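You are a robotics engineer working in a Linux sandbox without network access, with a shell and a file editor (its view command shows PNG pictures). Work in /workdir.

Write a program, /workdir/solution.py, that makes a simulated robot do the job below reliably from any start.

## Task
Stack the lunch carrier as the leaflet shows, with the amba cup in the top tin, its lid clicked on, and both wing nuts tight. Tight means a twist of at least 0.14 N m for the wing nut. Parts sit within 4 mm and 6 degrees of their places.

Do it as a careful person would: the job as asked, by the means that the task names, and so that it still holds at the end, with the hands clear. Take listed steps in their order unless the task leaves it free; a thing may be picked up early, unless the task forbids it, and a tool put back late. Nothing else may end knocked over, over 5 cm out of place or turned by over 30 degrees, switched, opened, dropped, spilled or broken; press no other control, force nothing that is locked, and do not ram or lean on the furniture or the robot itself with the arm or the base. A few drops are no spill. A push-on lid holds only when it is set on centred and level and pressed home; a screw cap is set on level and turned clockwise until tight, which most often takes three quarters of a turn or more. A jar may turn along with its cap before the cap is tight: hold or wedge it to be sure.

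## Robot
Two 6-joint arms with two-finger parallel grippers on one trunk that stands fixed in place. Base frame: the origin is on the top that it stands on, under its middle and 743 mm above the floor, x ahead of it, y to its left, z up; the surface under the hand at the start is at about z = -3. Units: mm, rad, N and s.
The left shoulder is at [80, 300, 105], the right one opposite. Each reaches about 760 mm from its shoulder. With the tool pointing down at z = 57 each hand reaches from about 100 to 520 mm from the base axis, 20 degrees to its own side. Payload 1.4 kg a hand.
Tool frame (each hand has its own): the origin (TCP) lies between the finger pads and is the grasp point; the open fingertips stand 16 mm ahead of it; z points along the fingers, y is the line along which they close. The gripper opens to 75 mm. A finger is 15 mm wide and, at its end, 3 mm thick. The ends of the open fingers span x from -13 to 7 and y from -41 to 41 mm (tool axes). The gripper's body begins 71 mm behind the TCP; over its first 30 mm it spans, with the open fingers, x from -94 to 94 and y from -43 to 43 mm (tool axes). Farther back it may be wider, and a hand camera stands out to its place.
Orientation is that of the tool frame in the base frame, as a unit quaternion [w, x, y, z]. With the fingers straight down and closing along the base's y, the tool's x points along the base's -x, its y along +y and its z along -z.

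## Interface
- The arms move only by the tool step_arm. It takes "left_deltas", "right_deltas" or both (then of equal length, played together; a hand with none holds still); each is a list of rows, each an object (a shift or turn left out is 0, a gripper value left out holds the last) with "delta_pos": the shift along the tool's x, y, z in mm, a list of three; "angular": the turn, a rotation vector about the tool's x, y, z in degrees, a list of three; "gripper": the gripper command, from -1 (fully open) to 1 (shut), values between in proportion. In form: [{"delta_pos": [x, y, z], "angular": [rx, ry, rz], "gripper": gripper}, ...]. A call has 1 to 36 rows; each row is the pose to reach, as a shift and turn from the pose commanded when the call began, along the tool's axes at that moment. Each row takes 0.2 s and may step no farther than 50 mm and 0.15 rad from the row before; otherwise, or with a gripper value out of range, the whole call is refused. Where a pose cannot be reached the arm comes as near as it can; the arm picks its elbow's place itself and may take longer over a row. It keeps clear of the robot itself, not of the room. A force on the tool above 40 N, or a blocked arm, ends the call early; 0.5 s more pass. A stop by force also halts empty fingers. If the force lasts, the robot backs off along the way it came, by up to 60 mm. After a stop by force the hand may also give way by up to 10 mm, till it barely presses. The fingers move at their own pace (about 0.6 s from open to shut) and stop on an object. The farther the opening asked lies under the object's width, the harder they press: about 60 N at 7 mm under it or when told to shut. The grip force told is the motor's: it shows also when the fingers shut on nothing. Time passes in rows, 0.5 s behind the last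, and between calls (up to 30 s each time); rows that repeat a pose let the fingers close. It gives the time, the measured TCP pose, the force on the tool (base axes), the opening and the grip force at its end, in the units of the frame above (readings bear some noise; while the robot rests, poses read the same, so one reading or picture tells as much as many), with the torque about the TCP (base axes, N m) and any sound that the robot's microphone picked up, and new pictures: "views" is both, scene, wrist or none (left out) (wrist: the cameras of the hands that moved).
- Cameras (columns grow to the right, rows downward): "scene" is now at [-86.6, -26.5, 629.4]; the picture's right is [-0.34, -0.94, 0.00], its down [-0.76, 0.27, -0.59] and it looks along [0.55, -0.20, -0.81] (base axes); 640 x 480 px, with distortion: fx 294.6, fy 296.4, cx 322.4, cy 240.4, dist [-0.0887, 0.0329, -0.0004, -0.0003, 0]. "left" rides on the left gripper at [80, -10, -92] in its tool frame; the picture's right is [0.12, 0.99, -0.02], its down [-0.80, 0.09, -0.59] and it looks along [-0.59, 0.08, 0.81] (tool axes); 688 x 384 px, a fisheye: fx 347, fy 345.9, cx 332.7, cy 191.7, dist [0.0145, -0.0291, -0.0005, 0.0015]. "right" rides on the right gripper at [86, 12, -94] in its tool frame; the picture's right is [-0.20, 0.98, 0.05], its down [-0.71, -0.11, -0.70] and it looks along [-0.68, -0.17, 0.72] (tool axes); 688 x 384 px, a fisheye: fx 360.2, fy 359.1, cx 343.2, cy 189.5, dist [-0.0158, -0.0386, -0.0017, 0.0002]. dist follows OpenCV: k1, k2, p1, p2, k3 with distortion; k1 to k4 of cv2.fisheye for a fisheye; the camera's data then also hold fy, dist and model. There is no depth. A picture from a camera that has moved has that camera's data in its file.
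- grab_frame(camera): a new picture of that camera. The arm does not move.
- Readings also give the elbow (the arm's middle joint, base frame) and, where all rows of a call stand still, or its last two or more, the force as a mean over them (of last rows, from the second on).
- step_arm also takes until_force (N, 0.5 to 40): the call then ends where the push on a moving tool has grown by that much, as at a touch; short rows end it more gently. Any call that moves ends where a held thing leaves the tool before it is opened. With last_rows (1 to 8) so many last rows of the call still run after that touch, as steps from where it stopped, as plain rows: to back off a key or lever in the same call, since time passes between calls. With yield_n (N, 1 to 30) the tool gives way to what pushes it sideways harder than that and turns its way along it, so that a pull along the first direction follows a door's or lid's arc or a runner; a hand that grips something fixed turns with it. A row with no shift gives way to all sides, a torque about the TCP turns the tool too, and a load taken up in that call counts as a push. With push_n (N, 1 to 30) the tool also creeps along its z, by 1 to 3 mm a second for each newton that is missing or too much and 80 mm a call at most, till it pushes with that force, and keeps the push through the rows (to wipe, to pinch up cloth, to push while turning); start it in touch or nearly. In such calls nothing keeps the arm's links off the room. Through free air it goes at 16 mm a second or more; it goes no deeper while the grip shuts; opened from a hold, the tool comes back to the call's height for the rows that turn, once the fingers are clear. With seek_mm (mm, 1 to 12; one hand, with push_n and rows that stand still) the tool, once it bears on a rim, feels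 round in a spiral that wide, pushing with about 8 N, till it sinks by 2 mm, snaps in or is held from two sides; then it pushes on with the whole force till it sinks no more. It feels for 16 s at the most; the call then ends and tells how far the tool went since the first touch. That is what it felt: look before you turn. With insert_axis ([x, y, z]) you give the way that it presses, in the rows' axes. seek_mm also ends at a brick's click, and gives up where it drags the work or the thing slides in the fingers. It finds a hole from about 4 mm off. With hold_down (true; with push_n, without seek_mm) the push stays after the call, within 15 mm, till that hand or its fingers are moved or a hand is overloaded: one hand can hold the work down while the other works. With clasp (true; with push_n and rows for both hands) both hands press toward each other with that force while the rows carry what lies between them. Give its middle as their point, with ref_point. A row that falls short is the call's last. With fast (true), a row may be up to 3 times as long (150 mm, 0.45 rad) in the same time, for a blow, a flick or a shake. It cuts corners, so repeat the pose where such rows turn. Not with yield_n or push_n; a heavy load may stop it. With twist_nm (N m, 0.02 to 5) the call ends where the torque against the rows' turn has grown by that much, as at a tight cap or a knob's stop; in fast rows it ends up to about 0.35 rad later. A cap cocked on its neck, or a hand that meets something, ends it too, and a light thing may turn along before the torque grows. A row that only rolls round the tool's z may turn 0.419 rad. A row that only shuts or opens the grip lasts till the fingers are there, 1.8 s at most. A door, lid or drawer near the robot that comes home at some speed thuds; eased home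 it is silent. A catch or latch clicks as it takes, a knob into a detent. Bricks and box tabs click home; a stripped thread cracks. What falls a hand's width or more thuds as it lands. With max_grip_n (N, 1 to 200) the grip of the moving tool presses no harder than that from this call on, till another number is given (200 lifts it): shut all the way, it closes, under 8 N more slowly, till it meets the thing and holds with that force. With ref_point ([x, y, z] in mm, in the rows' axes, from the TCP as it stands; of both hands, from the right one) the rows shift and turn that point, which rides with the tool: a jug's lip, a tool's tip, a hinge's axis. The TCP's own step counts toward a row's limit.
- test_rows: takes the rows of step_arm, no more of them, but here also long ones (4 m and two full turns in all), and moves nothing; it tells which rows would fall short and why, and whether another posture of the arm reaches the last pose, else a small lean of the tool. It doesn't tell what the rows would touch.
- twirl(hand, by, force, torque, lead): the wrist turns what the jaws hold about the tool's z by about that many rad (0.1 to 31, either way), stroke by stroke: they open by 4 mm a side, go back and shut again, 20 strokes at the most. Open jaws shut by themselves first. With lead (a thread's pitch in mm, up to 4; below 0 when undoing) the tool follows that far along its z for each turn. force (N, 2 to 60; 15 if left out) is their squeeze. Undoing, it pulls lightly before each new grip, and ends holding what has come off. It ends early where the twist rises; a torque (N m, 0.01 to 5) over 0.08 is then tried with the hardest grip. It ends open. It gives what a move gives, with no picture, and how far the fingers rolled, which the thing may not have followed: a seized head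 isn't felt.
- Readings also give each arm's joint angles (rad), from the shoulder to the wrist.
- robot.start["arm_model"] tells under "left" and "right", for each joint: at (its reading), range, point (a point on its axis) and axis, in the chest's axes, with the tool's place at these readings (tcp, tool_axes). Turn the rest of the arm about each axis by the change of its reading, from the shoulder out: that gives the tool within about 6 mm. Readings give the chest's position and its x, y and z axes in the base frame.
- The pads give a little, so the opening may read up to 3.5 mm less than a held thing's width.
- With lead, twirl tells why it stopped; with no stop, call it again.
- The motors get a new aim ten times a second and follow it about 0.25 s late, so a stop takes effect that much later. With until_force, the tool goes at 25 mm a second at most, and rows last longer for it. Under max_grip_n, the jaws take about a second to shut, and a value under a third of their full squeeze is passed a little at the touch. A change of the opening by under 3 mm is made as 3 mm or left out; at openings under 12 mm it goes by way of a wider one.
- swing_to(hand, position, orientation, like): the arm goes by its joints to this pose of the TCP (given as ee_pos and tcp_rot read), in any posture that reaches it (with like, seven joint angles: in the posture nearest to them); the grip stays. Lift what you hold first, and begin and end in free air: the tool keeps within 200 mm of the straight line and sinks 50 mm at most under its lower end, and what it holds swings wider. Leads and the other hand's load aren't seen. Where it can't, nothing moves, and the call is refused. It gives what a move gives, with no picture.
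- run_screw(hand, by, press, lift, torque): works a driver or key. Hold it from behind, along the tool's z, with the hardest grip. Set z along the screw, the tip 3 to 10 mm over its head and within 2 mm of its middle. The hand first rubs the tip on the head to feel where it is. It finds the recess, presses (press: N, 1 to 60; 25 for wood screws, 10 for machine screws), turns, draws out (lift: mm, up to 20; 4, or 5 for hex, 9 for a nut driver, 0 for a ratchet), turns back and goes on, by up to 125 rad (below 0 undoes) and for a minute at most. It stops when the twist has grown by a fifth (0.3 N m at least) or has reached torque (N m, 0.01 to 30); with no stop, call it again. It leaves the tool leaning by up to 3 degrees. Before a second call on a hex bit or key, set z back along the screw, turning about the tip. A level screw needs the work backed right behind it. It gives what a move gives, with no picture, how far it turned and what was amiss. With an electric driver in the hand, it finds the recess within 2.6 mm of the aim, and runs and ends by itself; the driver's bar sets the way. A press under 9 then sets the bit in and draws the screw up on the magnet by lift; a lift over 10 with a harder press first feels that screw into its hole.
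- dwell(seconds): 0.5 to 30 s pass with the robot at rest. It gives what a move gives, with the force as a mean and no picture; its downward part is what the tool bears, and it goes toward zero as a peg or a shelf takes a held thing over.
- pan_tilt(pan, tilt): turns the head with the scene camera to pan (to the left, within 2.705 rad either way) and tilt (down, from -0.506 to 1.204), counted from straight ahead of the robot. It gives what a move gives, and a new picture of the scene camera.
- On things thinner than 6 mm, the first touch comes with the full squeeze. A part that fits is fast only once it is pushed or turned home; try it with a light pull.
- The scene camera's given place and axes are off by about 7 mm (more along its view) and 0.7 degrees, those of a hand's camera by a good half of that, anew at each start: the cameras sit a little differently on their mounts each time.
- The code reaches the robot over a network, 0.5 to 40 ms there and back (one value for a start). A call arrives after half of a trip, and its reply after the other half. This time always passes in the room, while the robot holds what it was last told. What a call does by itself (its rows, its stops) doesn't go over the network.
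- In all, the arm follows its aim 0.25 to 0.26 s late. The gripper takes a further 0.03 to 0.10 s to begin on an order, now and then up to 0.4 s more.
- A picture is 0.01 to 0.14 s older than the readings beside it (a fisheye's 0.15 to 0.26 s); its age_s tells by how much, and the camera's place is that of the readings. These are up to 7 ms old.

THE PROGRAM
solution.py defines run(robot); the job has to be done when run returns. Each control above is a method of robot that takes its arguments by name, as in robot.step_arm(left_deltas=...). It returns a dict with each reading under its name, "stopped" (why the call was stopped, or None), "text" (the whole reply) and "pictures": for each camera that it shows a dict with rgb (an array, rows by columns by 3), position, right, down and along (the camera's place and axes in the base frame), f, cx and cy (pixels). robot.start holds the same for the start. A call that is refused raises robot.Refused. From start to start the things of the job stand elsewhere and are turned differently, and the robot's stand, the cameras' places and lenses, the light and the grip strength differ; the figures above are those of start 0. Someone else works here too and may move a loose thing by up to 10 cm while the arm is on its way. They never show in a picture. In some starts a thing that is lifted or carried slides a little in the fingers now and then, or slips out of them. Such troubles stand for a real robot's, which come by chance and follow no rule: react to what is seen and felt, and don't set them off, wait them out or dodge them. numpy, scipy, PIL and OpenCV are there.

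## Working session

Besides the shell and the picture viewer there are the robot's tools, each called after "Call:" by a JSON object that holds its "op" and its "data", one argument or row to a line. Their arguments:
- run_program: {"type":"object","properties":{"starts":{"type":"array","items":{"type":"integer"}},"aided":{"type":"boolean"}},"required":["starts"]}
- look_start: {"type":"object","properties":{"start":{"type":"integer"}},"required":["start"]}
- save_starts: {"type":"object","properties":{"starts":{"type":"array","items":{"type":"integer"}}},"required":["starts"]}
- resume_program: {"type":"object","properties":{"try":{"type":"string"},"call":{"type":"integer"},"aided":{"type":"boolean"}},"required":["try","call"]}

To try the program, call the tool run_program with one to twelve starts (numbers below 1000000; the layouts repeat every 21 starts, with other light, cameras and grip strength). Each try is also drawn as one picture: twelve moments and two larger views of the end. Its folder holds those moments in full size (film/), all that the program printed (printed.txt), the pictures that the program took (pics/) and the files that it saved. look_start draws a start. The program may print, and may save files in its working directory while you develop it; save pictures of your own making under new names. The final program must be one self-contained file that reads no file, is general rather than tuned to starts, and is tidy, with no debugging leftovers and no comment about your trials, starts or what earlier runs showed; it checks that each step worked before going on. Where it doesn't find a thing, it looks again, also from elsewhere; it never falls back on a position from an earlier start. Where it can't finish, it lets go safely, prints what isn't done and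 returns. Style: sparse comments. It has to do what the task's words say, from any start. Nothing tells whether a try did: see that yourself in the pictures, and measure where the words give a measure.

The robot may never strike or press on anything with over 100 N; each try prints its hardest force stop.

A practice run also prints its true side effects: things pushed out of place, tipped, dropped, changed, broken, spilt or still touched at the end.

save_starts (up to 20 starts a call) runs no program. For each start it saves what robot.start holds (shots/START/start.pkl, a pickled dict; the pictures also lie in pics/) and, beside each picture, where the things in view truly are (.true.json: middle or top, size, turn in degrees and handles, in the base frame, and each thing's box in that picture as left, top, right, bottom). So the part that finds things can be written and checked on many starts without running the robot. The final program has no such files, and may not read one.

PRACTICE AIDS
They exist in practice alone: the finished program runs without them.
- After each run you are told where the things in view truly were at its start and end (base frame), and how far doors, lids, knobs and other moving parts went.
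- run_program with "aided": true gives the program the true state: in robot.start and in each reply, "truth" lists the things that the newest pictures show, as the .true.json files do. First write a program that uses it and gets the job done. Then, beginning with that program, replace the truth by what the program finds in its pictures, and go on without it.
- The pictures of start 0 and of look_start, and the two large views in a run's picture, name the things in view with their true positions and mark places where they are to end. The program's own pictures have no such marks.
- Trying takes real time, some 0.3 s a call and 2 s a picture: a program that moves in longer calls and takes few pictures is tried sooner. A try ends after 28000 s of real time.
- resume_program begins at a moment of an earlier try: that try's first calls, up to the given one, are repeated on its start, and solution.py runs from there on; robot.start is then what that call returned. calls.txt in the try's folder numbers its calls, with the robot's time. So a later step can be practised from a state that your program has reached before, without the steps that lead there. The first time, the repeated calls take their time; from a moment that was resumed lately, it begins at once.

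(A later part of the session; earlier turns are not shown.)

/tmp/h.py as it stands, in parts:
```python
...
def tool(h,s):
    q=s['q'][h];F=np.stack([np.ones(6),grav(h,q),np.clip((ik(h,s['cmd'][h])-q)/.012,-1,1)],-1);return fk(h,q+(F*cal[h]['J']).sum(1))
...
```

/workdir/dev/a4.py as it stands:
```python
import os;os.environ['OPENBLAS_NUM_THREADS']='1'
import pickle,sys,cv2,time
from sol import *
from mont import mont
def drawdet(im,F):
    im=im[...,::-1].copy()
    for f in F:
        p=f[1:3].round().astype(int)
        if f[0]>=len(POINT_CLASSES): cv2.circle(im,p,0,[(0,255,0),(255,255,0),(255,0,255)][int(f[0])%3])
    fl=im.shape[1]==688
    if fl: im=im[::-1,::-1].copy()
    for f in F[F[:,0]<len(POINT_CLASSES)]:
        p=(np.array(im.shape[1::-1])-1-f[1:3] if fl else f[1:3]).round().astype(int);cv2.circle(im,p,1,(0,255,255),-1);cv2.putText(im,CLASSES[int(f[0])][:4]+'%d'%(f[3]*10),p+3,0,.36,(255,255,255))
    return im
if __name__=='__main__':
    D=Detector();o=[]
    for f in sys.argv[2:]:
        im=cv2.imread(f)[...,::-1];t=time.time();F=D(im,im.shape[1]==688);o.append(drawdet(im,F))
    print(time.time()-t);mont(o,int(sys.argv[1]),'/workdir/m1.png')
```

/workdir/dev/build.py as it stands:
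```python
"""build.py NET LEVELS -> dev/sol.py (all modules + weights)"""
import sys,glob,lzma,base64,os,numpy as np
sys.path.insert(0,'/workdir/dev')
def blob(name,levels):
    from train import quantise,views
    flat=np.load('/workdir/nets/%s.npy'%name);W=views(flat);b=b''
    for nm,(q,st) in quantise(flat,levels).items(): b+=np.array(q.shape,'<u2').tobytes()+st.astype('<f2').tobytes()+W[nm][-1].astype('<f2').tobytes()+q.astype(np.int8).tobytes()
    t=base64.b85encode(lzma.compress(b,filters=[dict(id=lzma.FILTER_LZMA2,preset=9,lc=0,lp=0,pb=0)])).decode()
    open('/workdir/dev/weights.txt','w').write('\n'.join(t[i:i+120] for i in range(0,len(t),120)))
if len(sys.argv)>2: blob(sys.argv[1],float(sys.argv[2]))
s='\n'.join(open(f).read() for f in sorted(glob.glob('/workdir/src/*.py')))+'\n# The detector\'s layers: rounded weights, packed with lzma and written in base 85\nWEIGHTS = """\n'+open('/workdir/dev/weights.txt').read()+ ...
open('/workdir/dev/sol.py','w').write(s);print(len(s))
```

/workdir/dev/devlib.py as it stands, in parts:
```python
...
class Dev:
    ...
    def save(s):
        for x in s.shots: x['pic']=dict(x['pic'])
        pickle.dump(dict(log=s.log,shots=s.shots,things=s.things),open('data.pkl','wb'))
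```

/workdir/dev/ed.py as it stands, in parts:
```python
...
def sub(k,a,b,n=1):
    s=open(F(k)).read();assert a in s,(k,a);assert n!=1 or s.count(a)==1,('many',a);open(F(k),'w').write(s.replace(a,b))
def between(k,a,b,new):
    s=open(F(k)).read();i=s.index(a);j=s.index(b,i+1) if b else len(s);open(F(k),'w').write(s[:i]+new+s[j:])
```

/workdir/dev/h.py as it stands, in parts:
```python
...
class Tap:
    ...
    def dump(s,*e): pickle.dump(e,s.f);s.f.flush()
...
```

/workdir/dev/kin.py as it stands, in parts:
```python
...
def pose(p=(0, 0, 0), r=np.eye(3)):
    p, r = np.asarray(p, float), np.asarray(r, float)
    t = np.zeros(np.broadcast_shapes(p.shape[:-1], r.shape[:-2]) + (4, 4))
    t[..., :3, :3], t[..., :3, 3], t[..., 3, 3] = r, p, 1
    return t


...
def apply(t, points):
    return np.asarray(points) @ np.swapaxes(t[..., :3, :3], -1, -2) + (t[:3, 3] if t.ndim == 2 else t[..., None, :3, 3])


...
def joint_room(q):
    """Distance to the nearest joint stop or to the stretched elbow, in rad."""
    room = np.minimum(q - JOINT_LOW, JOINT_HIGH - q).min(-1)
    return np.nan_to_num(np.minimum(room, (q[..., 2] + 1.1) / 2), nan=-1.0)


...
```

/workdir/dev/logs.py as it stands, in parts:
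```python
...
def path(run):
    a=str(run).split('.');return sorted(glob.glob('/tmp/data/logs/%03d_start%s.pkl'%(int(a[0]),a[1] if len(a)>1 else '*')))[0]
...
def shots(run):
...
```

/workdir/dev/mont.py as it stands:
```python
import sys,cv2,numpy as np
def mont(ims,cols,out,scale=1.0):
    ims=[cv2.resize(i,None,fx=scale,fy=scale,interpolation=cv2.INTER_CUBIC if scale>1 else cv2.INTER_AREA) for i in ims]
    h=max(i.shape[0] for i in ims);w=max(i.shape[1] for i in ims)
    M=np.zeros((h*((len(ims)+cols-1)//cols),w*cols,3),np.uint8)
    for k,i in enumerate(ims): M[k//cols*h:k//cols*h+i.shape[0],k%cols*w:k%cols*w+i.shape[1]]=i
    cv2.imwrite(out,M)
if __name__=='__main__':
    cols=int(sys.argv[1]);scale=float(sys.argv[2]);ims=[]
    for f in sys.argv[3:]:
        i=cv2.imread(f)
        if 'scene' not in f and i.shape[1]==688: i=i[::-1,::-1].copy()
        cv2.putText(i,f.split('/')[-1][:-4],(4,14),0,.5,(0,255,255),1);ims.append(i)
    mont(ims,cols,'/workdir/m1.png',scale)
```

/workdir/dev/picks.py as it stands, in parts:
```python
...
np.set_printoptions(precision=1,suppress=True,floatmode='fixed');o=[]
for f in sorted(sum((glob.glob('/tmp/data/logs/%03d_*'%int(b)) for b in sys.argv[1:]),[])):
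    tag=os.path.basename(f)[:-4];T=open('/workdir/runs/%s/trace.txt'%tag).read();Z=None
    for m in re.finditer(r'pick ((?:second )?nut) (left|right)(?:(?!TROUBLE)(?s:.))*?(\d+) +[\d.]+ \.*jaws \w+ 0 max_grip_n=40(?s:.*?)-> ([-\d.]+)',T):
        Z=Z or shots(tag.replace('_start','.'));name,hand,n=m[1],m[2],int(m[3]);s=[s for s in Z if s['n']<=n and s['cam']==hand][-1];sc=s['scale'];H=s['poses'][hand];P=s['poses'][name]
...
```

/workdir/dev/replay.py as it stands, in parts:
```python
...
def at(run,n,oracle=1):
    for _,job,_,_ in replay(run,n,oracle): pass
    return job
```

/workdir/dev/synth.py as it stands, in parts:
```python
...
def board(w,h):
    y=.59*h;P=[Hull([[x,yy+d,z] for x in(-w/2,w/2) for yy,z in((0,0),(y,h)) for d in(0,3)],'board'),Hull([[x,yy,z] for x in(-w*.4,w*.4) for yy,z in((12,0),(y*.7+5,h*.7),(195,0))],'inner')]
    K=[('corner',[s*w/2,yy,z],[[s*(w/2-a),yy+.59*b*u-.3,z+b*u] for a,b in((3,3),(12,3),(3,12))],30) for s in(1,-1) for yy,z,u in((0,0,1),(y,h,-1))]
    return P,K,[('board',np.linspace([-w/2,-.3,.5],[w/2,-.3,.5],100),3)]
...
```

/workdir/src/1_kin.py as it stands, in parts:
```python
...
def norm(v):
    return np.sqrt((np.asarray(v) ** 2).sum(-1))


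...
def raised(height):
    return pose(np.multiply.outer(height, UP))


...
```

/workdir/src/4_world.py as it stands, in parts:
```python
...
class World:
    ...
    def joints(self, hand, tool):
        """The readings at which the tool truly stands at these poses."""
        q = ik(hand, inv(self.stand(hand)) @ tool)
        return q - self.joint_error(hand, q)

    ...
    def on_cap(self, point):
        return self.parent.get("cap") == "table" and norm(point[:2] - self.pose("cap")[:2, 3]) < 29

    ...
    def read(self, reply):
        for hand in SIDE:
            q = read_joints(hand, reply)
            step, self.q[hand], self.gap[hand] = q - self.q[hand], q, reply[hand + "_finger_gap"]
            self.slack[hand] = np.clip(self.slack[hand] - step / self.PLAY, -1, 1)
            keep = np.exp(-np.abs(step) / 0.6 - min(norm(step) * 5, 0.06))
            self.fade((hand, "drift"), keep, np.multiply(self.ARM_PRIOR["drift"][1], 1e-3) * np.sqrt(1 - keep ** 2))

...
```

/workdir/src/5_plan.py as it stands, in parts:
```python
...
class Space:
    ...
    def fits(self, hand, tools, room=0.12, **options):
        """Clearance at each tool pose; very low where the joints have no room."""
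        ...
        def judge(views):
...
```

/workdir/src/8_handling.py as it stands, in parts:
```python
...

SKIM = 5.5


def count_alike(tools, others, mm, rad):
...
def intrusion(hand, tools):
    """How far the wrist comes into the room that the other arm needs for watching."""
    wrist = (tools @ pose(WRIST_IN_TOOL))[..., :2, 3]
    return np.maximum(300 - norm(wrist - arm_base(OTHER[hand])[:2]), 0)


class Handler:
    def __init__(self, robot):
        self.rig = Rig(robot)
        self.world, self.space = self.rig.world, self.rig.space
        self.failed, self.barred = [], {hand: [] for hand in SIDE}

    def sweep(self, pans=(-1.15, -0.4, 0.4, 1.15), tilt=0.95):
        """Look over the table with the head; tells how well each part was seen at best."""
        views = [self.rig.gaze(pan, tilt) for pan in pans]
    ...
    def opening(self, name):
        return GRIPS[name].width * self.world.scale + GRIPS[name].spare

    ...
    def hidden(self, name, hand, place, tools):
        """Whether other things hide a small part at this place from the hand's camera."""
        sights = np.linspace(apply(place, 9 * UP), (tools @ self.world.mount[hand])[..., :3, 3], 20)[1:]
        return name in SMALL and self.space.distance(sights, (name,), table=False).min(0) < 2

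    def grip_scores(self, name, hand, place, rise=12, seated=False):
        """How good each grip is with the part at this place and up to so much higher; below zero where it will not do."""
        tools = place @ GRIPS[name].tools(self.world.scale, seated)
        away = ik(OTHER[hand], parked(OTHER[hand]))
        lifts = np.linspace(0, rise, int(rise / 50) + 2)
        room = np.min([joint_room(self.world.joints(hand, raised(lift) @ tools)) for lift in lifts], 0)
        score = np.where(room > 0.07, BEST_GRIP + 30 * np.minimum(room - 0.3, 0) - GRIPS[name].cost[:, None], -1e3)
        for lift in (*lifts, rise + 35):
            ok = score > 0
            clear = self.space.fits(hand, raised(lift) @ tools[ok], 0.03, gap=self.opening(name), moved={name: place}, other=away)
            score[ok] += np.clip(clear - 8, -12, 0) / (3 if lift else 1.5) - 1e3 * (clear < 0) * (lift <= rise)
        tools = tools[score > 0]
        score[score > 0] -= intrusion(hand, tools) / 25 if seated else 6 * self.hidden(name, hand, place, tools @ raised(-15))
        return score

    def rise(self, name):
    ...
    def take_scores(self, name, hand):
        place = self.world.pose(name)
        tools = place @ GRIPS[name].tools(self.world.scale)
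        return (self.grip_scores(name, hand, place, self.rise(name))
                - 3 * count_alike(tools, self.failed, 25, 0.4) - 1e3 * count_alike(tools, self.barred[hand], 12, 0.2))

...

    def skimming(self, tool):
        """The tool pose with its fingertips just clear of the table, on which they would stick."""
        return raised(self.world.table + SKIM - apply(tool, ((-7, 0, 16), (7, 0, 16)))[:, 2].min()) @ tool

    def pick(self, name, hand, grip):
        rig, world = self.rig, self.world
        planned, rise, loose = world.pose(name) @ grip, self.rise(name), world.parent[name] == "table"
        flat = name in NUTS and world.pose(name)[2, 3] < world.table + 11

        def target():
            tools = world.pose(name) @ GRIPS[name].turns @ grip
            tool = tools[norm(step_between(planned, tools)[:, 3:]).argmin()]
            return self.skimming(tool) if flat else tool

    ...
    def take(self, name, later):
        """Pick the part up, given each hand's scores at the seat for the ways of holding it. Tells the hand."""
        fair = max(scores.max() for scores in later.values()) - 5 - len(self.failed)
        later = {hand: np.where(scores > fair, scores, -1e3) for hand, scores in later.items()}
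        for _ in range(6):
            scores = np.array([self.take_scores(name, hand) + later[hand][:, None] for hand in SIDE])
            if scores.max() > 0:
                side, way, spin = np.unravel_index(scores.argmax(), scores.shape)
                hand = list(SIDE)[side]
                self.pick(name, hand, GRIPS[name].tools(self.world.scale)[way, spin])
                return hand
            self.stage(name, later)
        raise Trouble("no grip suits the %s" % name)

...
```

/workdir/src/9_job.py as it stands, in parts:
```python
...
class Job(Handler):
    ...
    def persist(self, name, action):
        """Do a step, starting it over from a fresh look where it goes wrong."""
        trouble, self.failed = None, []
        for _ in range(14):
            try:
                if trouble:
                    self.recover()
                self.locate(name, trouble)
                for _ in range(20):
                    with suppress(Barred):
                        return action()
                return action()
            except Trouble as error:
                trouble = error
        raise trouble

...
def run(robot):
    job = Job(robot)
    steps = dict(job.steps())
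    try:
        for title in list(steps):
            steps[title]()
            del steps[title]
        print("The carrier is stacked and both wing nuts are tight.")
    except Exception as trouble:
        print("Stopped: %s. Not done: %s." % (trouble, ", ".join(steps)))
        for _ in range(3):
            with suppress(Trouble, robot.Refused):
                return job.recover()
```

```bash
cd /workdir/dev; cat > bias.py <<'EOF'
from logs import *
import re
np.set_printoptions(precision=1,suppress=True,floatmode='fixed');o=[]
for f in sorted(sum((glob.glob('/tmp/data/logs/%03d_*'%int(b)) for b in sys.argv[1:]),[])):
    tag=os.path.basename(f)[:-4]
    try: T=open('/workdir/runs/%s/trace.txt'%tag).read();Z=None
    except: continue
    for m in re.finditer(r'pick ((?:second )?nut) (left|right)(?:(?!TROUBLE)(?s:.))*?(\d+) +[\d.]+ \.*jaws \w+ 0 max_grip_n=40(?s:.*?)-> ([-\d.]+)',T):
        Z=Z or shots(tag.replace('_start','.'));name,hand,n=m[1],m[2],int(m[3]);ss=[s for s in Z if s['n']<=n and s['cam']==hand];s=ss[-1];sc=s['scale'];H=s['poses'][hand];P=s['poses'][name]
        t=min((t for t in s['truth'] if t['name']=='wing nut'),key=lambda t:norm(t['centre']-P[:3,3]),default=None)
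        if t is None: continue
        c=apply(P,9*sc*UP);v=c-s['camera'][:3,3];v/=norm(v);e=c-t['centre'];h=v*(1,1,0)/norm(v[:2])
        o.append((-v[2],e@h,e[2],P[:3,2]@v,float(m[4]),abs(P[:3,2]@H[:3,1]),int(tag[:3]),int(tag[9:]),n))
o=np.array(sorted(o));np.save('/tmp/data/bias.npy',o)
for lo,hi in((0,.25),(.25,.35),(.35,.45),(.45,.6),(.6,.8),(.8,1.01)):
  for kind in (0,1):
    k=o[(o[:,0]>=lo)&(o[:,0]<hi)&((o[:,5]>.5)==kind)]
    if len(k): print('elev %.2f-%.2f %s n=%d along %.1f±%.1f z %.1f miss %d'%(lo,hi,('wings','ends')[kind],len(k),k[:,1].mean(),k[:,1].std(),k[:,2].mean(),(k[:,4]<8).sum()))
np.set_printoptions(precision=2,linewidth=150);print(o[(o[:,0]<.45)|(o[:,4]<8)])
EOF
python3 bias.py 38 39 40 41
```

```text
elev 0.00-0.25 wings n=9 along -6.3±2.7 z 1.2 miss 7
elev 0.00-0.25 ends n=4 along -1.1±4.4 z 1.7 miss 1
elev 0.25-0.35 wings n=10 along -2.5±2.2 z 0.0 miss 4
elev 0.25-0.35 ends n=3 along 0.9±2.5 z 0.3 miss 1
elev 0.35-0.45 wings n=12 along -2.5±2.6 z 0.7 miss 1
elev 0.45-0.60 wings n=6 along -0.9±3.0 z 0.7 miss 1
elev 0.45-0.60 ends n=4 along 4.2±0.5 z -0.9 miss 2
elev 0.60-0.80 wings n=23 along -0.3±1.9 z -0.2 miss 1
elev 0.60-0.80 ends n=4 along 0.9±1.2 z -0.9 miss 0
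elev 0.80-1.01 wings n=83 along -0.3±2.1 z -0.2 miss 2
elev 0.80-1.01 ends n=1 along 2.3±0.0 z -1.4 miss 0
[[  -0.26    5.46   -0.71    0.35   29.10    0.01   39.00  241.00 1016.00]
 [  -0.00   -1.88    2.75    0.81    0.00    0.01   41.00  288.00  726.00]
 [  -0.00   -4.46    3.45    0.93    0.00    0.04   41.00  288.00  699.00]
 [   0.00   -2.40    0.57   -0.91    0.00    0.01   40.00  255.00  816.00]
 [   0.18   -8.22   -0.55    0.98   29.50    0.00   38.00  215.00  628.00]
 [   0.18   -4.29    0.89    0.14    9.40    1.00   41.00  291.00  645.00]
 [   0.20   -8.94    1.70   -0.98    0.00    0.02   41.00  279.00  613.00]
 [   0.20   -1.66    2.95   -0.78    0.00    0.70   41.00  276.00  397.00]
 [   0.21   -8.59    1.54   -0.98    6.20    0.01   41.00  279.00  657.00]
 [   0.22   -9.08    3.90   -0.96    0.00    0.01   41.00  288.00  787.00]
 [   0.23   -8.75    1.61   -0.98    0.00    0.01   41.00  279.00  636.00]
 [   0.23   -4.62    3.33   -0.49   13.60    0.93   41.00  288.00  809.00]
 [   0.23   -2.69   -1.17   -0.80    0.00    0.03   38.00  228.00  733.00]
 [   0.25   -4.09    2.68   -0.96    0.00    0.01   40.00  255.00  763.00]
 [   0.25   -4.03    0.15    0.95   29.60    0.01   40.00  257.00  618.00]
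 [   0.25    6.36   -0.31    0.24   13.20    0.93   41.00  276.00  828.00]
 [   0.26   -3.24    1.64   -0.84    0.00    0.01   40.00  258.00  709.00]
 [   0.26   -6.50    1.84   -0.97    0.00    0.01   41.00  279.00  590.00]
 [   0.26   -4.30   -0.25   -0.97    0.00    0.00   41.00  276.00  801.00]
 [   0.26    2.80    1.49    0.16   13.30    1.00   40.00  270.00 1092.00]
 [   0.29   -2.40   -1.39    0.93   30.10    0.00   38.00  217.00  228.00]
 [   0.29   -2.67   -0.64    0.23    9.40    0.92   40.00  270.00  652.00]
 [   0.30    1.07   -0.47   -0.78    0.00    0.01   40.00  255.00  856.00]
 [   0.30   -2.26    1.28    0.91   28.50    0.02   40.00  258.00  763.00]
 [   0.31   -0.40   -2.61    0.93   31.20    0.01   38.00  228.00  887.00]
 [   0.32    2.65    0.03   -0.13    0.00    1.00   41.00  288.00  672.00]
 [   0.32   -4.47    1.24   -0.87   28.80    0.00   40.00  258.00  735.00]
 [   0.32   -2.63    0.36    0.93   31.40    0.01   41.00  291.00  565.00]
 [   0.34    0.53   -1.34    0.90   30.00    0.00   40.00  259.00 1121.00]
 [   0.35   -2.72   -1.62    0.88   29.40    0.01   41.00  278.00  551.00]
 [   0.35   -4.85    0.14    0.94   30.10    0.00   41.00  280.00  710.00]
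 [   0.37   -0.51   -1.63   -0.96   30.00    0.00   39.00  239.00  425.00]
 [   0.37   -3.96    2.00   -0.91   29.20    0.00   39.00  248.00  905.00]
 [   0.38   -4.35    1.71   -0.93    0.00    0.00   41.00  288.00  650.00]
 [   0.42   -4.78    0.69   -0.91   29.20    0.01   39.00  248.00  866.00]
 [   0.43   -1.14   -0.02   -0.66   29.60    0.00   40.00  255.00  882.00]
 [   0.43    4.43    0.66   -0.90   30.40    0.01   41.00  281.00 1406.00]
 [   0.43   -4.69   -1.06    0.89   29.40    0.00   39.00  240.00  634.00]
 [   0.44   -2.14    1.52   -0.90   29.00    0.00   39.00  232.00  862.00]
 [   0.45   -4.31    1.88   -0.93   30.20    0.01   40.00  267.00 1090.00]
 [   0.45   -1.45    3.84   -0.89   29.10    0.00   40.00  269.00 1207.00]
 [   0.48    4.56    2.05    0.28    2.90    0.71   41.00  288.00  753.00]
 [   0.49    3.42   -1.48    0.50    6.60    0.91   39.00  240.00  608.00]
 [   0.53   -1.98    2.61    0.76    0.00    0.01   40.00  255.00  744.00]
 [   0.78   -1.52    1.38   -0.70    0.00    0.01   40.00  269.00  720.00]
 [   0.91    0.52   -0.36    0.40    6.80    0.00   41.00  276.00  859.00]
 [   0.94    3.99   11.01    0.27    6.70    0.01   39.00  241.00  706.00]]
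```

```bash
cd /workdir/src; cat 5_plan.py | sed -n 1,175p; grep -n -A12 "def on_cap" 4_world.py; grep -n "on_cap" *.py
```

```text
# Room to move

OPEN = 75.0
MUST_STAY_LEVEL = TINS + ("cup", "frame")


class Trouble(Exception):
    """A step that did not go as planned."""


class Lost(Trouble):
    """A part that is not where it was thought to be."""


class NoWay(Trouble):
    """A move that was not begun, as there is no room for it."""


class Barred(NoWay):
    """A grip at which the arm would meet the robot."""


def balls(a, b, count, radius):
    return np.c_[np.linspace(a, b, count), np.full(count, radius)]


FINGER = np.vstack([balls((7 - r, r, z), (max(z - 21, -85) + r, r, z), count, r) for z, r, count in (
    (14.5, 1.5, 3), (9, 2, 3), (2, 2.7, 3), (-8, 3.7, 4), (-20, 5, 4), (-33, 7.3, 4), (-47, 10, 4), (-60, 12, 4))])
PALM = np.vstack([balls((-80, y, -80), (-4, y, -80), 5, 12) for y in (-31, 0, 31)] + [
    balls((-84, 0, -100), (-44, 0, -100), 2, 16), balls((-44, 0, -110), (-44, 0, -185), 4, 34)])
LIMBS = (balls((0, 0, 70), (0, 0, 264), 5, 48), balls((10, 0, 45), (245, 0, 60), 6, 46),
         balls((28, 0, -30), (60, 0, -74), 2, 36))
TRUNK = np.vstack([balls((-62, 0, 20), (-90, 0, 620), 12, 70), balls((0, 0, 105), (0, 0, 155), 2, (50, 63))]
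                  + [balls((60, y, 10), (60, y, 105), 2, 70) for y in (300, -300)]
                  + [balls((x, y - 75, -5), (x, y + 75, -5), 5, 46) for x in (45, 75) for y in (300, -300)])


class Space:
    WIDEST_BOARD = 445

    def __init__(self, world):
        self.world, self.board, self.rng = world, None, np.random.default_rng(0)
        self.sides, self.bench = (-640.0, 640.0), (-330.0, 330.0)

    def widen(self):
        """The table is sure to reach as far as the arms' feet and the tins; other work may stand beyond the parts."""
        across = {name: self.world.pose(name)[1, 3] for name in self.world.parent}
        sides = [*self.sides, *(y + np.sign(y) * 110 for y in across.values())]
        bench = [*self.bench, *(across.get(name, 0) for name in TINS)]
        self.sides, self.bench = (min(sides), max(sides)), (min(bench), max(bench))

    def hand_balls(self, hand, gap):
        mount = self.world.mount[hand]
        camera = apply(mount, (0, 0, -13))
        fingers = [(FINGER + (0, gap / 2, 0, 0)) * (1, s, 1, 1) for s in (1, -1)]
        out = np.vstack([*fingers, PALM, balls((-10, 0, -120), camera, 6, 9), [*camera, 21]])
        out[:, 3] += 0.03 * norm(out[:, :3] - 16 * UP)
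        return out

    def arm_balls(self, hand, q, gap=None):
        frames = self.world.stand(hand) @ links(hand, q + self.world.joint_error(hand, q))
        groups = [*zip(frames, LIMBS), (frames[-1], self.hand_balls(hand, self.world.gap[hand] if gap is None else gap))]
        return (np.concatenate([apply(frame, group[:, :3]) for frame, group in groups], -2),
                np.concatenate([group[:, 3] for _, group in groups]), frames[-1])

    def distance(self, points, skip=(), moved=None, table=True):
        """From points to the nearest part or piece of furniture; moved gives other poses for parts."""
        world, flat = self.world, points.reshape(-1, 3)
        x, y, z = flat.T
        beyond = np.maximum(np.min([y - self.sides[0], self.sides[1] - y], 0), z - 300)
        far = np.minimum(np.min([z - world.table + (4 if table else 100), 790 - x, beyond], 0), 100)
        for name in world.parent.keys() - set(skip):
            local = apply(inv(moved[name] if moved and name in moved else world.pose(name)), flat) / world.scale
            shell = PARTS[name].shell
            near = np.nonzero(((local > shell.min(0) - 90) & (local < shell.max(0) + 90)).all(-1))[0]
            far[near] = np.minimum(far[near], PARTS[name].distance(local[near]) * world.scale)
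        if self.board:
            place, half, wall = self.board
            x, y, z = apply(inv(place), flat).T
            far = np.min([far, wall - y, np.max([np.abs(x) - half, (0.59 * z - y) / 1.16 - 8, z - 290], 0)], 0)
        return far.reshape(points.shape[:-1])

    def clearance(self, hand, q, gap=None, skip=(), moved=None, cargo=True, other=None, table=True):
        """The least gap round the arm and its load, for each posture; other: where the other arm will be."""
        world, name = self.world, self.world.held(hand)
        points, radii, tool = self.arm_balls(hand, q, gap)
        if name and cargo:
            shell = apply(tool @ world.relative(name, hand), PARTS[name].shell * world.scale)
            points, radii = np.concatenate([points, shell], -2), np.r_[radii, np.ones(shell.shape[-2])]
        far = self.distance(points, (*skip, name), moved, table)
        partner = OTHER[hand]
        beside, size, _ = self.arm_balls(partner, np.reshape(world.q[partner] if other is None else other, (-1, 6)))
        big = size > 9
        robot = np.vstack([np.c_[beside[:, big].reshape(-1, 3), np.tile(size[big] + 32, len(beside))], TRUNK])
        squares = (points ** 2).sum(-1)[..., None] + (robot[:, :3] ** 2).sum(-1) - 2 * points @ robot[:, :3].T
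        body = (np.sqrt(np.abs(squares)) - robot[:, 3]).min(-1)
        body[..., :3] = 100
        return (np.minimum(far, body) - radii).min(-1)

    def fits(self, hand, tools, room=0.12, **options):
        """Clearance at each tool pose; very low where the joints have no room."""
        q = self.world.joints(hand, tools)
        ok = joint_room(q) > room
        out = np.full(ok.shape, -1e3)
        if ok.any():
            out[ok] = np.concatenate([self.clearance(hand, part, **options)
                                      for part in np.array_split(q[ok], ok.sum() // 200 + 1)])
        return out

    def find_board(self):
        """Fit the leaflet's foot line and the wall behind it; its ends may be hidden, but no part lies under it."""
        points = self.world.board_points[:, :2]
        if len(points) < 20:
            return
        a, b = points[self.rng.integers(len(points), size=(2, 300))]
        across = (b - a)[:, ::-1] * (1, -1) / (norm(b - a)[:, None] + 1e-9)
        inside = (np.abs(((points - a[:, None]) * across[:, None]).sum(-1)) < 12) & (norm(b - a) > 40)[:, None]
        points = points[inside[inside.sum(-1).argmax()]]
        if len(points) < 20:
            return
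        middle = points.mean(0)
        back = np.linalg.svd(points - middle, full_matrices=False)[2][1]
        place = pose((*middle, self.world.table), rot(2, bearing(back * np.sign(back @ middle)) - np.pi / 2))
        low, high = np.percentile((points - middle) @ place[:2, 0], (0.5, 99.5))
        x, y, _ = apply(inv(place), np.reshape([self.world.pose(name)[:3, 3] for name in self.world.parent], (-1, 3))).T
        self.board, ends = None, []
        for end, s in ((low, -1), (high, 1)):
            sight = np.linspace(apply(place, (end + 20 * s, 0, 5)), self.world.head[:3, 3], 60)
            hidden = high - low < 370 or self.distance(sight[sight[:, 0] < 770], table=False).min() < 8
            most = 10 + hidden * max(self.WIDEST_BOARD - (high - low), 0)
            ends.append(end + s * np.clip(np.min(s * (x - end) - 42, where=(y > -25) & (s * x > 0), initial=most), 5, most))
        low, high = ends
        self.board = place @ pose(((low + high) / 2, 0, 0)), (high - low) / 2, np.max(y + 70, initial=110)

    def route(self, hand, goal, gap=None, margin=34):
        """The legs of a way to the goal, as postures: trees grow from both ends until they meet."""
        world, name, rng = self.world, self.world.held(hand), self.rng
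        ends = np.array([world.q[hand], goal])
        if joint_room(goal) < 0:
            raise NoWay("out of reach")
        gap = max(world.gap[hand], gap or 0)
        least, tools = self.clearance(hand, ends, gap) - 2, world.tool(hand, ends)
        level = name in MUST_STAY_LEVEL
        room = min(0.06, joint_room(ends).min() - 0.01)

        def free(q):
            gone = norm(apply(fk(hand, q)[:, None] - fk(hand, ends), PALM[::4, :3] * (1, 3, 1) + 80 * UP)).max(-1)
            need = np.minimum(margin, (least + gone * max(margin, 22) / 200).min(-1))
            ok = joint_room(q) > room
            if ok.any():
                ok[ok] = self.clearance(hand, q[ok], gap) >= need[ok]
            return ok

        def line(a, b):
            q = np.linspace(a, b, int(np.abs(a - b).max() / 0.03) + 3)
            if not level:
                return q
            path = fk(hand, q)
            up = path[:, 2, :3]
            return ik(hand, path @ pose(r=turn(np.cross(np.linspace(up[0], up[-1], len(q)), up))))

        def grow(tree, target):
            branch = min(tree, key=lambda path: norm((path[-1] - target) * (2, 2, 2, 1, 1, 0.6)) * rng.uniform(1, 3))
            postures = line(branch[-1], target)
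            ok = free(postures)
            if ok.all() or ok.argmin() > 2:
                tree.append(branch + [target if ok.all() else postures[ok.argmin() * 3 // 4]])
            return ok.all()

        def targets():
            yield ends[0]
            for lift in (25, 50, 100, 180):
                yield from world.joints(hand, raised(lift) @ tools[::-1])
            for reach in (0.4, 0.7, 1, 1, 1.5, 1.5):
                size = reach * rng.random((500, 1))
128:    def on_cap(self, point):
129-        return self.parent.get("cap") == "table" and norm(point[:2] - self.pose("cap")[:2, 3]) < 29
130-
131-    def lay(self, name, place, yaw, mm, rad):
132-        """Take the part to rest on the table, or a nut on the cap."""
133-        height = 9 * self.scale if name in NUTS and self.on_cap(place) else 0
134-        local = pose((*place[:2], height), rot(2, yaw)) @ PARTS[name].rest
135-        sigma = on_table(mm, rad) + (spread((0, 0, 3), (0.1, 0.1, 0)) if name in NUTS + ("block",) else 0)
136-        self.put(name, "table", local, sigma)
137-        if not height and any(self.gap_between(name, other) < 2 for other in self.parent
138-                              if other != name and self.parent[other] == "table"):
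139-            self.doubt(name, spread((0, 0, 12), (0.25, 0.25, 0)))
140-
4_world.py:128:    def on_cap(self, point):
4_world.py:133:        height = 9 * self.scale if name in NUTS and self.on_cap(place) else 0
9_job.py:250:            if world.on_cap(apply(world.pose(nut), 8 * UP)) or world.gap_between(nut, "cap") < 60 and not self.at_hand("cap"):
```

```bash
cd /workdir/dev; cat replay.py | head -40; cat fakes.sh; F="second nut" python3 view.py 041.281 4 mzc 380 382 393 1398 1402 1405 1410 1460
```

```text
"""Re-runs the filter over a logged run. replay(run, until, oracle) yields (n, world, event)."""
from logs import *
import h,types,hashlib
from h import S
TAG=hashlib.md5(WEIGHTS.encode()).hexdigest()[:6]
class Cache:
    def __init__(s,run):
        s.f='/tmp/data/det/%s_%s.pkl'%(os.path.basename(path(run))[:-4],TAG);s.d=pickle.load(open(s.f,'rb')) if os.path.exists(s.f) else {};s.D=Detector();s.new=0
    def get(s,n,cam,pic):
        if n not in s.d: s.d[n]=s.D(dec(pic)['rgb'],cam!='scene').astype(np.float32);s.new+=1
        return s.d[n].astype(float)
    def save(s):
        if s.new: pickle.dump(s.d,open(s.f,'wb'));s.new=0
def replay(run,until=1e9,oracle=0,out=os.devnull):
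    tap=S.tap=types.SimpleNamespace(n=-1,t=0,truth=[],dump=lambda *a:None);S.out=open(out,'w');S.oracle=oracle;C=Cache(run);S.inner=0
    try:
        for e in events(run):
            if e[0]=='call':
                if tap.n>=until: break
                tap.n+=1;r=e[3];tap.t=r.get('t',0)
                if r['pictures']: tap.truth=r.get('truth') or []
                if tap.n==0:
                    job=Job(types.SimpleNamespace(start={**r,'pictures':{c:dec(p) for c,p in r['pictures'].items()}}));w=job.world
                    w.detect=lambda *a:C.get(tap.n,e[1],r['pictures'][e[1]])
            elif e[0]=='op':
                try: getattr(w,e[1])(*((r,) if e[1]=='read' else e[2]))
                except KeyError: pass
            elif e[0]=='see':
                seen=w.see(e[1],dec(r['pictures'][e[1]]) if w.loose_tins() or tap.n<30 else r['pictures'][e[1]])
                P=e[2]['poses'];d=lambda a,b:min(norm((w.pose(a)-P[b])[:3,3]),60) if a in w.parent and b in P else 60
                if d(*NUTS)+d(*NUTS[::-1])<sum(d(n,n) for n in NUTS)-20:
                    a,b=NUTS;i=np.arange(len(w.x));i[w.slot[a]],i[w.slot[b]]=i[w.slot[b]].copy(),i[w.slot[a]].copy();w.x=w.x[i];w.cov=w.cov[i][:,i]
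                    for D in('parent','local'): setattr(w,D,{{a:b,b:a}.get(k,k):v for k,v in getattr(w,D).items()})
                if tap.n in(4,14): job.space.find_board();job.space.widen()
                yield tap.n,job,e,seen
    finally: C.save()
def at(run,n,oracle=1):
    for _,job,_,_ in replay(run,n,oracle): pass
    return job
#!/bin/bash
cd /workdir/dev; echo "${@:-$(seq 0 20)}" | tr ' ' '\n' | timeout 570 xargs -P2 -n1 python3 fake.py 2>&1 | sort -n | cut -c1-200
```

View /workdir/m1.png

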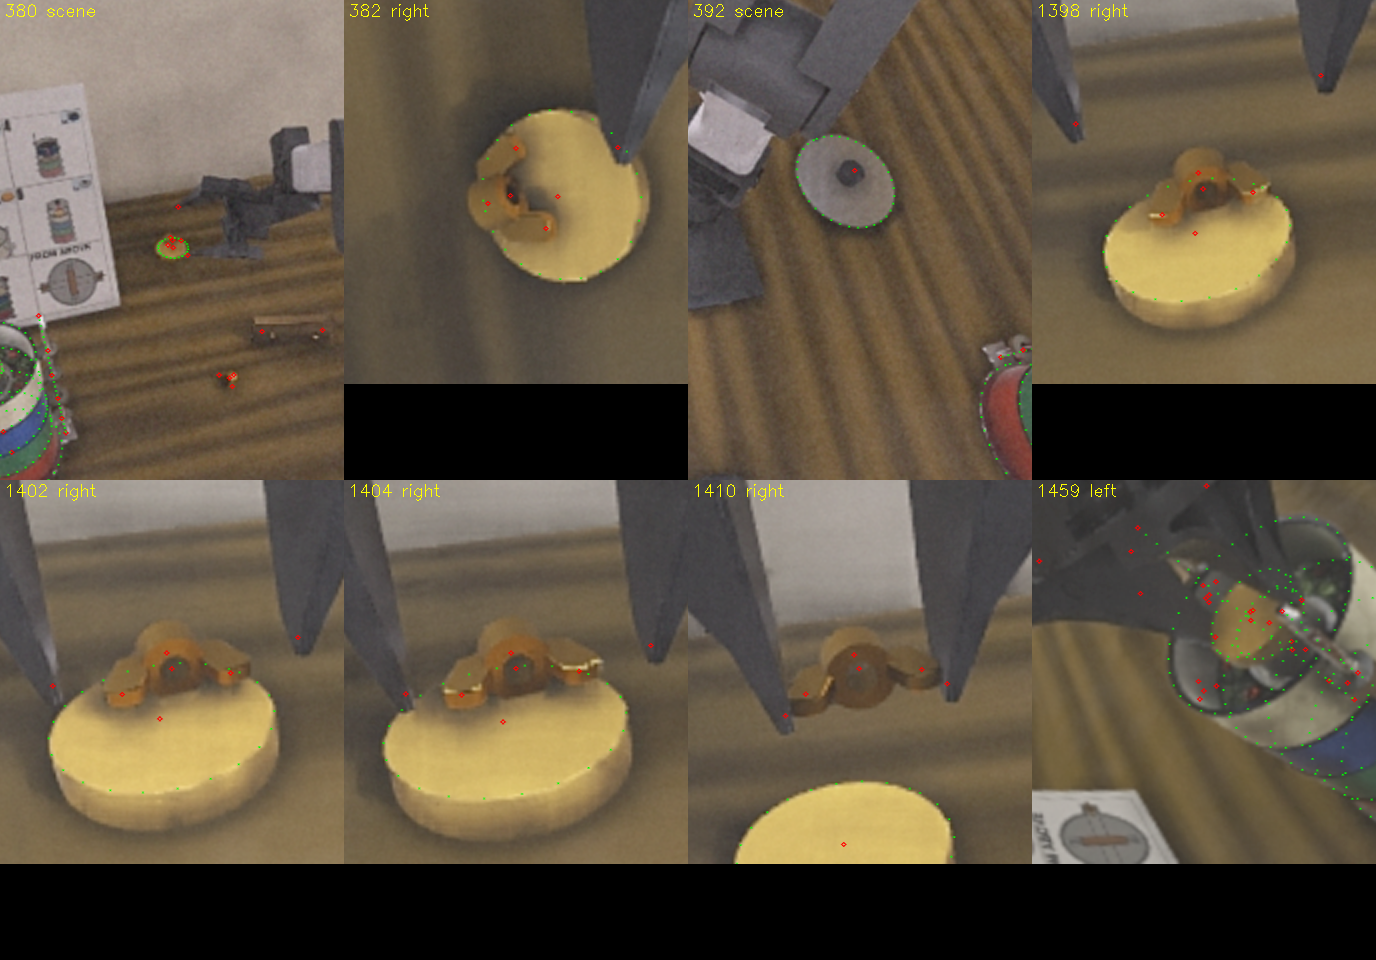

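```bash
cd /workdir/dev; timeout 560 python3 - <<'EOF'
from replay import *
np.set_printoptions(precision=2,suppress=True,linewidth=160)
job=at('041.281',382,0);w=job.world;sp=job.space
name='second nut';hand='right';P=w.pose(name);print(P[:3,3],w.table,w.pose('cap')[:3,3],sp.board[0][:3,3],sp.board[1:])
tools=P@GRIPS[name].tools(w.scale)
for lift in (0,12):
    room=joint_room(w.joints(hand,raised(lift)@tools))
    for i,j in zip(*np.nonzero((room>0.0)&(tools[...,2,2]<-.5))):
        t=(raised(lift)@tools[i,j])[None]
        print(lift,i,j,'dip %.2f room %.2f'%(-tools[i,j,2,2],room[i,j]),sp.fits(hand,t,0.0,gap=job.opening(name)),sp.fits(hand,t,0.0,gap=job.opening(name),skip=('cap',)),sp.fits(hand,t,0.0,gap=job.opening(name),skip=('cap','block')))
pickle.dump(0,open('/tmp/x','wb'))
EOF
```

```text
[ 604.7  -276.93    6.99] -5.753779219686689 [ 584.41 -274.4    -5.62] [511.97  60.96  -9.53] (np.float64(235.1841812336645), np.float64(172.0530096329249))
0 22 0 dip 0.57 room 0.71 [-15.56] [-15.56] [-15.56]
0 23 0 dip 0.65 room 0.65 [-4.77] [-0.85] [-0.85]
0 24 0 dip 0.72 room 0.58 [-4.53] [7.6] [7.6]
0 25 0 dip 0.79 room 0.50 [-4.25] [7.59] [7.59]
0 26 0 dip 0.85 room 0.41 [-3.92] [7.53] [7.53]
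0 27 0 dip 0.90 room 0.30 [-3.54] [7.49] [7.49]
0 28 0 dip 0.94 room 0.15 [-3.12] [3.87] [3.87]
0 66 0 dip 0.80 room 0.10 [-42.91] [-42.91] [-42.91]
0 67 0 dip 0.71 room 0.19 [-50.21] [-50.21] [-50.21]
0 72 0 dip 0.87 room 0.21 [-2.58] [1.25] [1.25]
0 73 0 dip 0.80 room 0.34 [-3.09] [-3.09] [-3.09]
0 74 0 dip 0.72 room 0.44 [-9.37] [-9.37] [-9.37]
0 79 0 dip 0.89 room 0.16 [-3.32] [3.1] [3.1]
0 80 0 dip 0.82 room 0.28 [-3.78] [6.15] [6.15]
0 81 0 dip 0.74 room 0.37 [-4.17] [6.25] [6.25]
12 22 0 dip 0.57 room 0.71 [-3.55] [-3.55] [-3.55]
12 23 0 dip 0.65 room 0.64 [7.23] [9.01] [9.01]
12 24 0 dip 0.72 room 0.57 [7.47] [9.13] [9.13]
12 25 0 dip 0.79 room 0.49 [7.75] [9.27] [9.27]
12 26 0 dip 0.85 room 0.40 [8.08] [9.45] [9.45]
12 27 0 dip 0.90 room 0.28 [8.46] [9.67] [9.67]
12 28 0 dip 0.94 room 0.12 [3.87] [3.87] [3.87]
12 66 0 dip 0.80 room 0.07 [-36.81] [-36.81] [-36.81]
12 67 0 dip 0.71 room 0.17 [-44.1] [-44.1] [-44.1]
12 72 0 dip 0.87 room 0.19 [7.36] [7.36] [7.36]
12 73 0 dip 0.80 room 0.32 [3.01] [3.01] [3.01]
12 74 0 dip 0.72 room 0.42 [-3.27] [-3.27] [-3.27]
12 79 0 dip 0.89 room 0.13 [3.1] [3.1] [3.1]
12 80 0 dip 0.82 room 0.26 [8.22] [10.71] [10.71]
12 81 0 dip 0.74 room 0.36 [7.84] [10.25] [10.25]
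```

```bash
cd /workdir/dev; cat ed.py; python3 - <<'EOF'
from ed import *
sub(8,'''        self.failed, self.barred = [], {hand: [] for hand in SIDE}''','''        self.failed, self.barred, self.graze = [], {hand: [] for hand in SIDE}, 0''')
sub(8,'''    def grip_scores(self, name, hand, place, rise=12, seated=False):''','''    def flat_view(self, hand, tools):
        """From 0 to 1: how nearly the hand's camera looks along the table, which makes distances hard to judge."""
        return np.interp((tools @ self.world.mount[hand])[..., 2, 2], (-0.55, -0.2), (0, 1))

    def grip_scores(self, name, hand, place, rise=12, seated=False):''')
sub(8,'''        lifts = np.linspace(0, rise, int(rise / 50) + 2)
''','''        lifts = np.linspace(0, rise, int(rise / 50) + 2)
        under = ("cap",) if name in NUTS and self.world.on_cap(apply(place, 8 * UP)) else ()
''')
sub(8,'''            clear = self.space.fits(hand, raised(lift) @ tools[ok], 0.03, gap=self.opening(name), moved={name: place}, other=away)
            score[ok] += np.clip(clear - 8, -12, 0) / (3 if lift else 1.5) - 1e3 * (clear < 0) * (lift <= rise)
        tools = tools[score > 0]
        score[score > 0] -= intrusion(hand, tools) / 25 if seated else 6 * self.hidden(name, hand, place, tools @ raised(-15))
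        return score
''','''            clear = self.space.fits(hand, raised(lift) @ tools[ok], 0.03, gap=self.opening(name), skip=under,
                                    moved={name: place}, other=away)
            score[ok] += np.clip(clear - 8, -12, 0) / (3 if lift else 1.5) - 1e3 * (clear < -self.graze) * (lift <= rise)
        ok = score > 0
        if seated:
            score[ok] -= intrusion(hand, tools[ok]) / 25
        else:
            score[ok] -= 6 * self.hidden(name, hand, place, tools[ok] @ raised(-15))
            score[ok] *= 1 - 0.35 * (name in NUTS) * self.flat_view(hand, tools[ok])
        return score
''')
between(8,'''    def skimming(self, tool):''','''    def pick(self''','''    def skimming(self, name, hand, tool):
        """The grip on a lying nut, just clear of the table, on which fingertips stick, and nearer the hub in a flat view."""
        world, axis = self.world, self.world.pose(name)[:3, 2]
        lift = world.table + SKIM - apply(tool, ((-7, 0, 16), (7, 0, 16)))[:, 2].min()
        inward = 7 * self.flat_view(hand, tool) * min(axis @ (tool @ world.mount[hand])[:3, 2], 0)
        return pose(lift * UP + inward * axis * (1, 1, 0)) @ tool

''')
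sub(8,"return self.skimming(tool) if flat else tool","return self.skimming(name, hand, tool) if flat else tool")
sub(8,'''        for _ in range(6):
            scores = np.array([self.take_scores(name, hand) + later[hand][:, None] for hand in SIDE])
''','''        for moves in range(6):
            scores = np.array([self.take_scores(name, hand) for hand in SIDE])
            if name in NUTS:
                scores[scores < scores.max() - 9 - 4 * moves] = -1e3
            scores += np.array([later[hand] for hand in SIDE])[..., None]
''')
sub(9,'''        for _ in range(14):
            try:
                if trouble:''','''        for attempt in range(14):
            self.graze = np.clip(attempt - 3, 0, 5)
            try:
                if trouble:''')
EOF
python3 build.py; grep -n "mount" ../src/4_world.py | head; timeout 500 python3 - <<'EOF'
from replay import *
np.set_printoptions(precision=2,suppress=True,linewidth=160)
job=at('041.281',382,0);w=job.world
print(w.mount['left'],[job.take_scores('second nut',h).max() for h in SIDE])
EOF
```

```text
import glob
def F(k): return glob.glob('/workdir/src/%s_*.py'%k)[0] if isinstance(k,int) else '/workdir/dev/'+k
def sub(k,a,b,n=1):
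    s=open(F(k)).read();assert a in s,(k,a);assert n!=1 or s.count(a)==1,('many',a);open(F(k),'w').write(s.replace(a,b))
def between(k,a,b,new):
    s=open(F(k)).read();i=s.index(a);j=s.index(b,i+1) if b else len(s);open(F(k),'w').write(s[:i]+new+s[j:])
416846
1:# What is where: one Kalman filter over the arms' errors, the cameras' mounts and the parts
26:        self.mount = {hand: inv(fk(hand, self.q[hand])) @ camera_pose(start["pictures"][hand]) for hand in SIDE}
33:            blocks[hand, "mount"] = 0, spread((3, 3, 6), 0.007)
106:        return self.pose(name, x) @ self.mount[name] @ shifted(pose(), x[..., self.slot[name, "mount"]])
[[  0.19  -0.68  -0.7   83.4 ]
 [  0.98   0.14   0.13 -22.84]
 [  0.01  -0.72   0.7  -97.71]
 [  0.     0.     0.     1.  ]] [np.float64(-1000.0), np.float64(26.76891696009861)]
```

```bash
cd /workdir/dev; python3 - <<'EOF'
from ed import *
between(8,'''    def flat_view(self, hand, tools):''','''    def grip_scores(''','')
sub(8,'''SKIM = 5.5
''','''SKIM = 5.5
CAMERA_TO_TIPS = np.array([-0.6, 0, 0.8])
''')
sub(8,'''class Handler:''','''def flat_view(tools):
    """From 0 to 1: how nearly the hand's camera looks along the table, which makes distances hard to judge."""
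    return np.interp(tools[..., 2, :3] @ CAMERA_TO_TIPS, (-0.55, -0.2), (0, 1))


class Handler:''')
sub(8,"self.flat_view(hand, tools[ok])","flat_view(tools[ok])")
sub(8,"7 * self.flat_view(hand, tool) * min(axis @ (tool @ world.mount[hand])[:3, 2], 0)","7 * flat_view(tool) * min(axis @ tool[:3, :3] @ CAMERA_TO_TIPS, 0)")
sub(8,"def skimming(self, name, hand, tool)","def skimming(self, name, tool)")
sub(8,"self.skimming(name, hand, tool)","self.skimming(name, tool)")
EOF
python3 build.py; grep -n "skimming\|QUIET\|quiet" h.py e8.py | head; ./fakes.sh 3 6 8 15 14 19
```

```text
416818
h.py:120:QUIET={'site_gap','hidden','look_at_load','hover','rise','misgivings','at_hand','crowding','approach','seat','holds','check_hold','lift_for','take_scores','strokes','heard','site_worth','park','park_both','upright','entry','seat_scores','opening','upright_frame','goal','guides','offsets','grip_scores','nearest_turn','note','sag','send','follow','past_slack','look','bring'}
h.py:124:            if isinstance(f,types.FunctionType) and n not in QUIET and not n.startswith('_'): traced(c,n)
3  998 picks 5 [292.  60.] 89 cpu90 
6  854 picks 2 [292. -20.] 89 cpu69 
8  894 picks 2 [314.  20.] 89 cpu71 
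14  910 picks 4 [314.  60.] 89 cpu113 {'no free way for the left arm'}
15  889 picks 2 [314.  20.] 89 cpu78 
19  891 picks 2 [314.  20.] 89 cpu101 
```

```bash
cd /workdir/dev; sed -i "s/^QUIET={'site_gap'/QUIET={'skimming','site_gap'/" h.py
```

```text
(no output)
```

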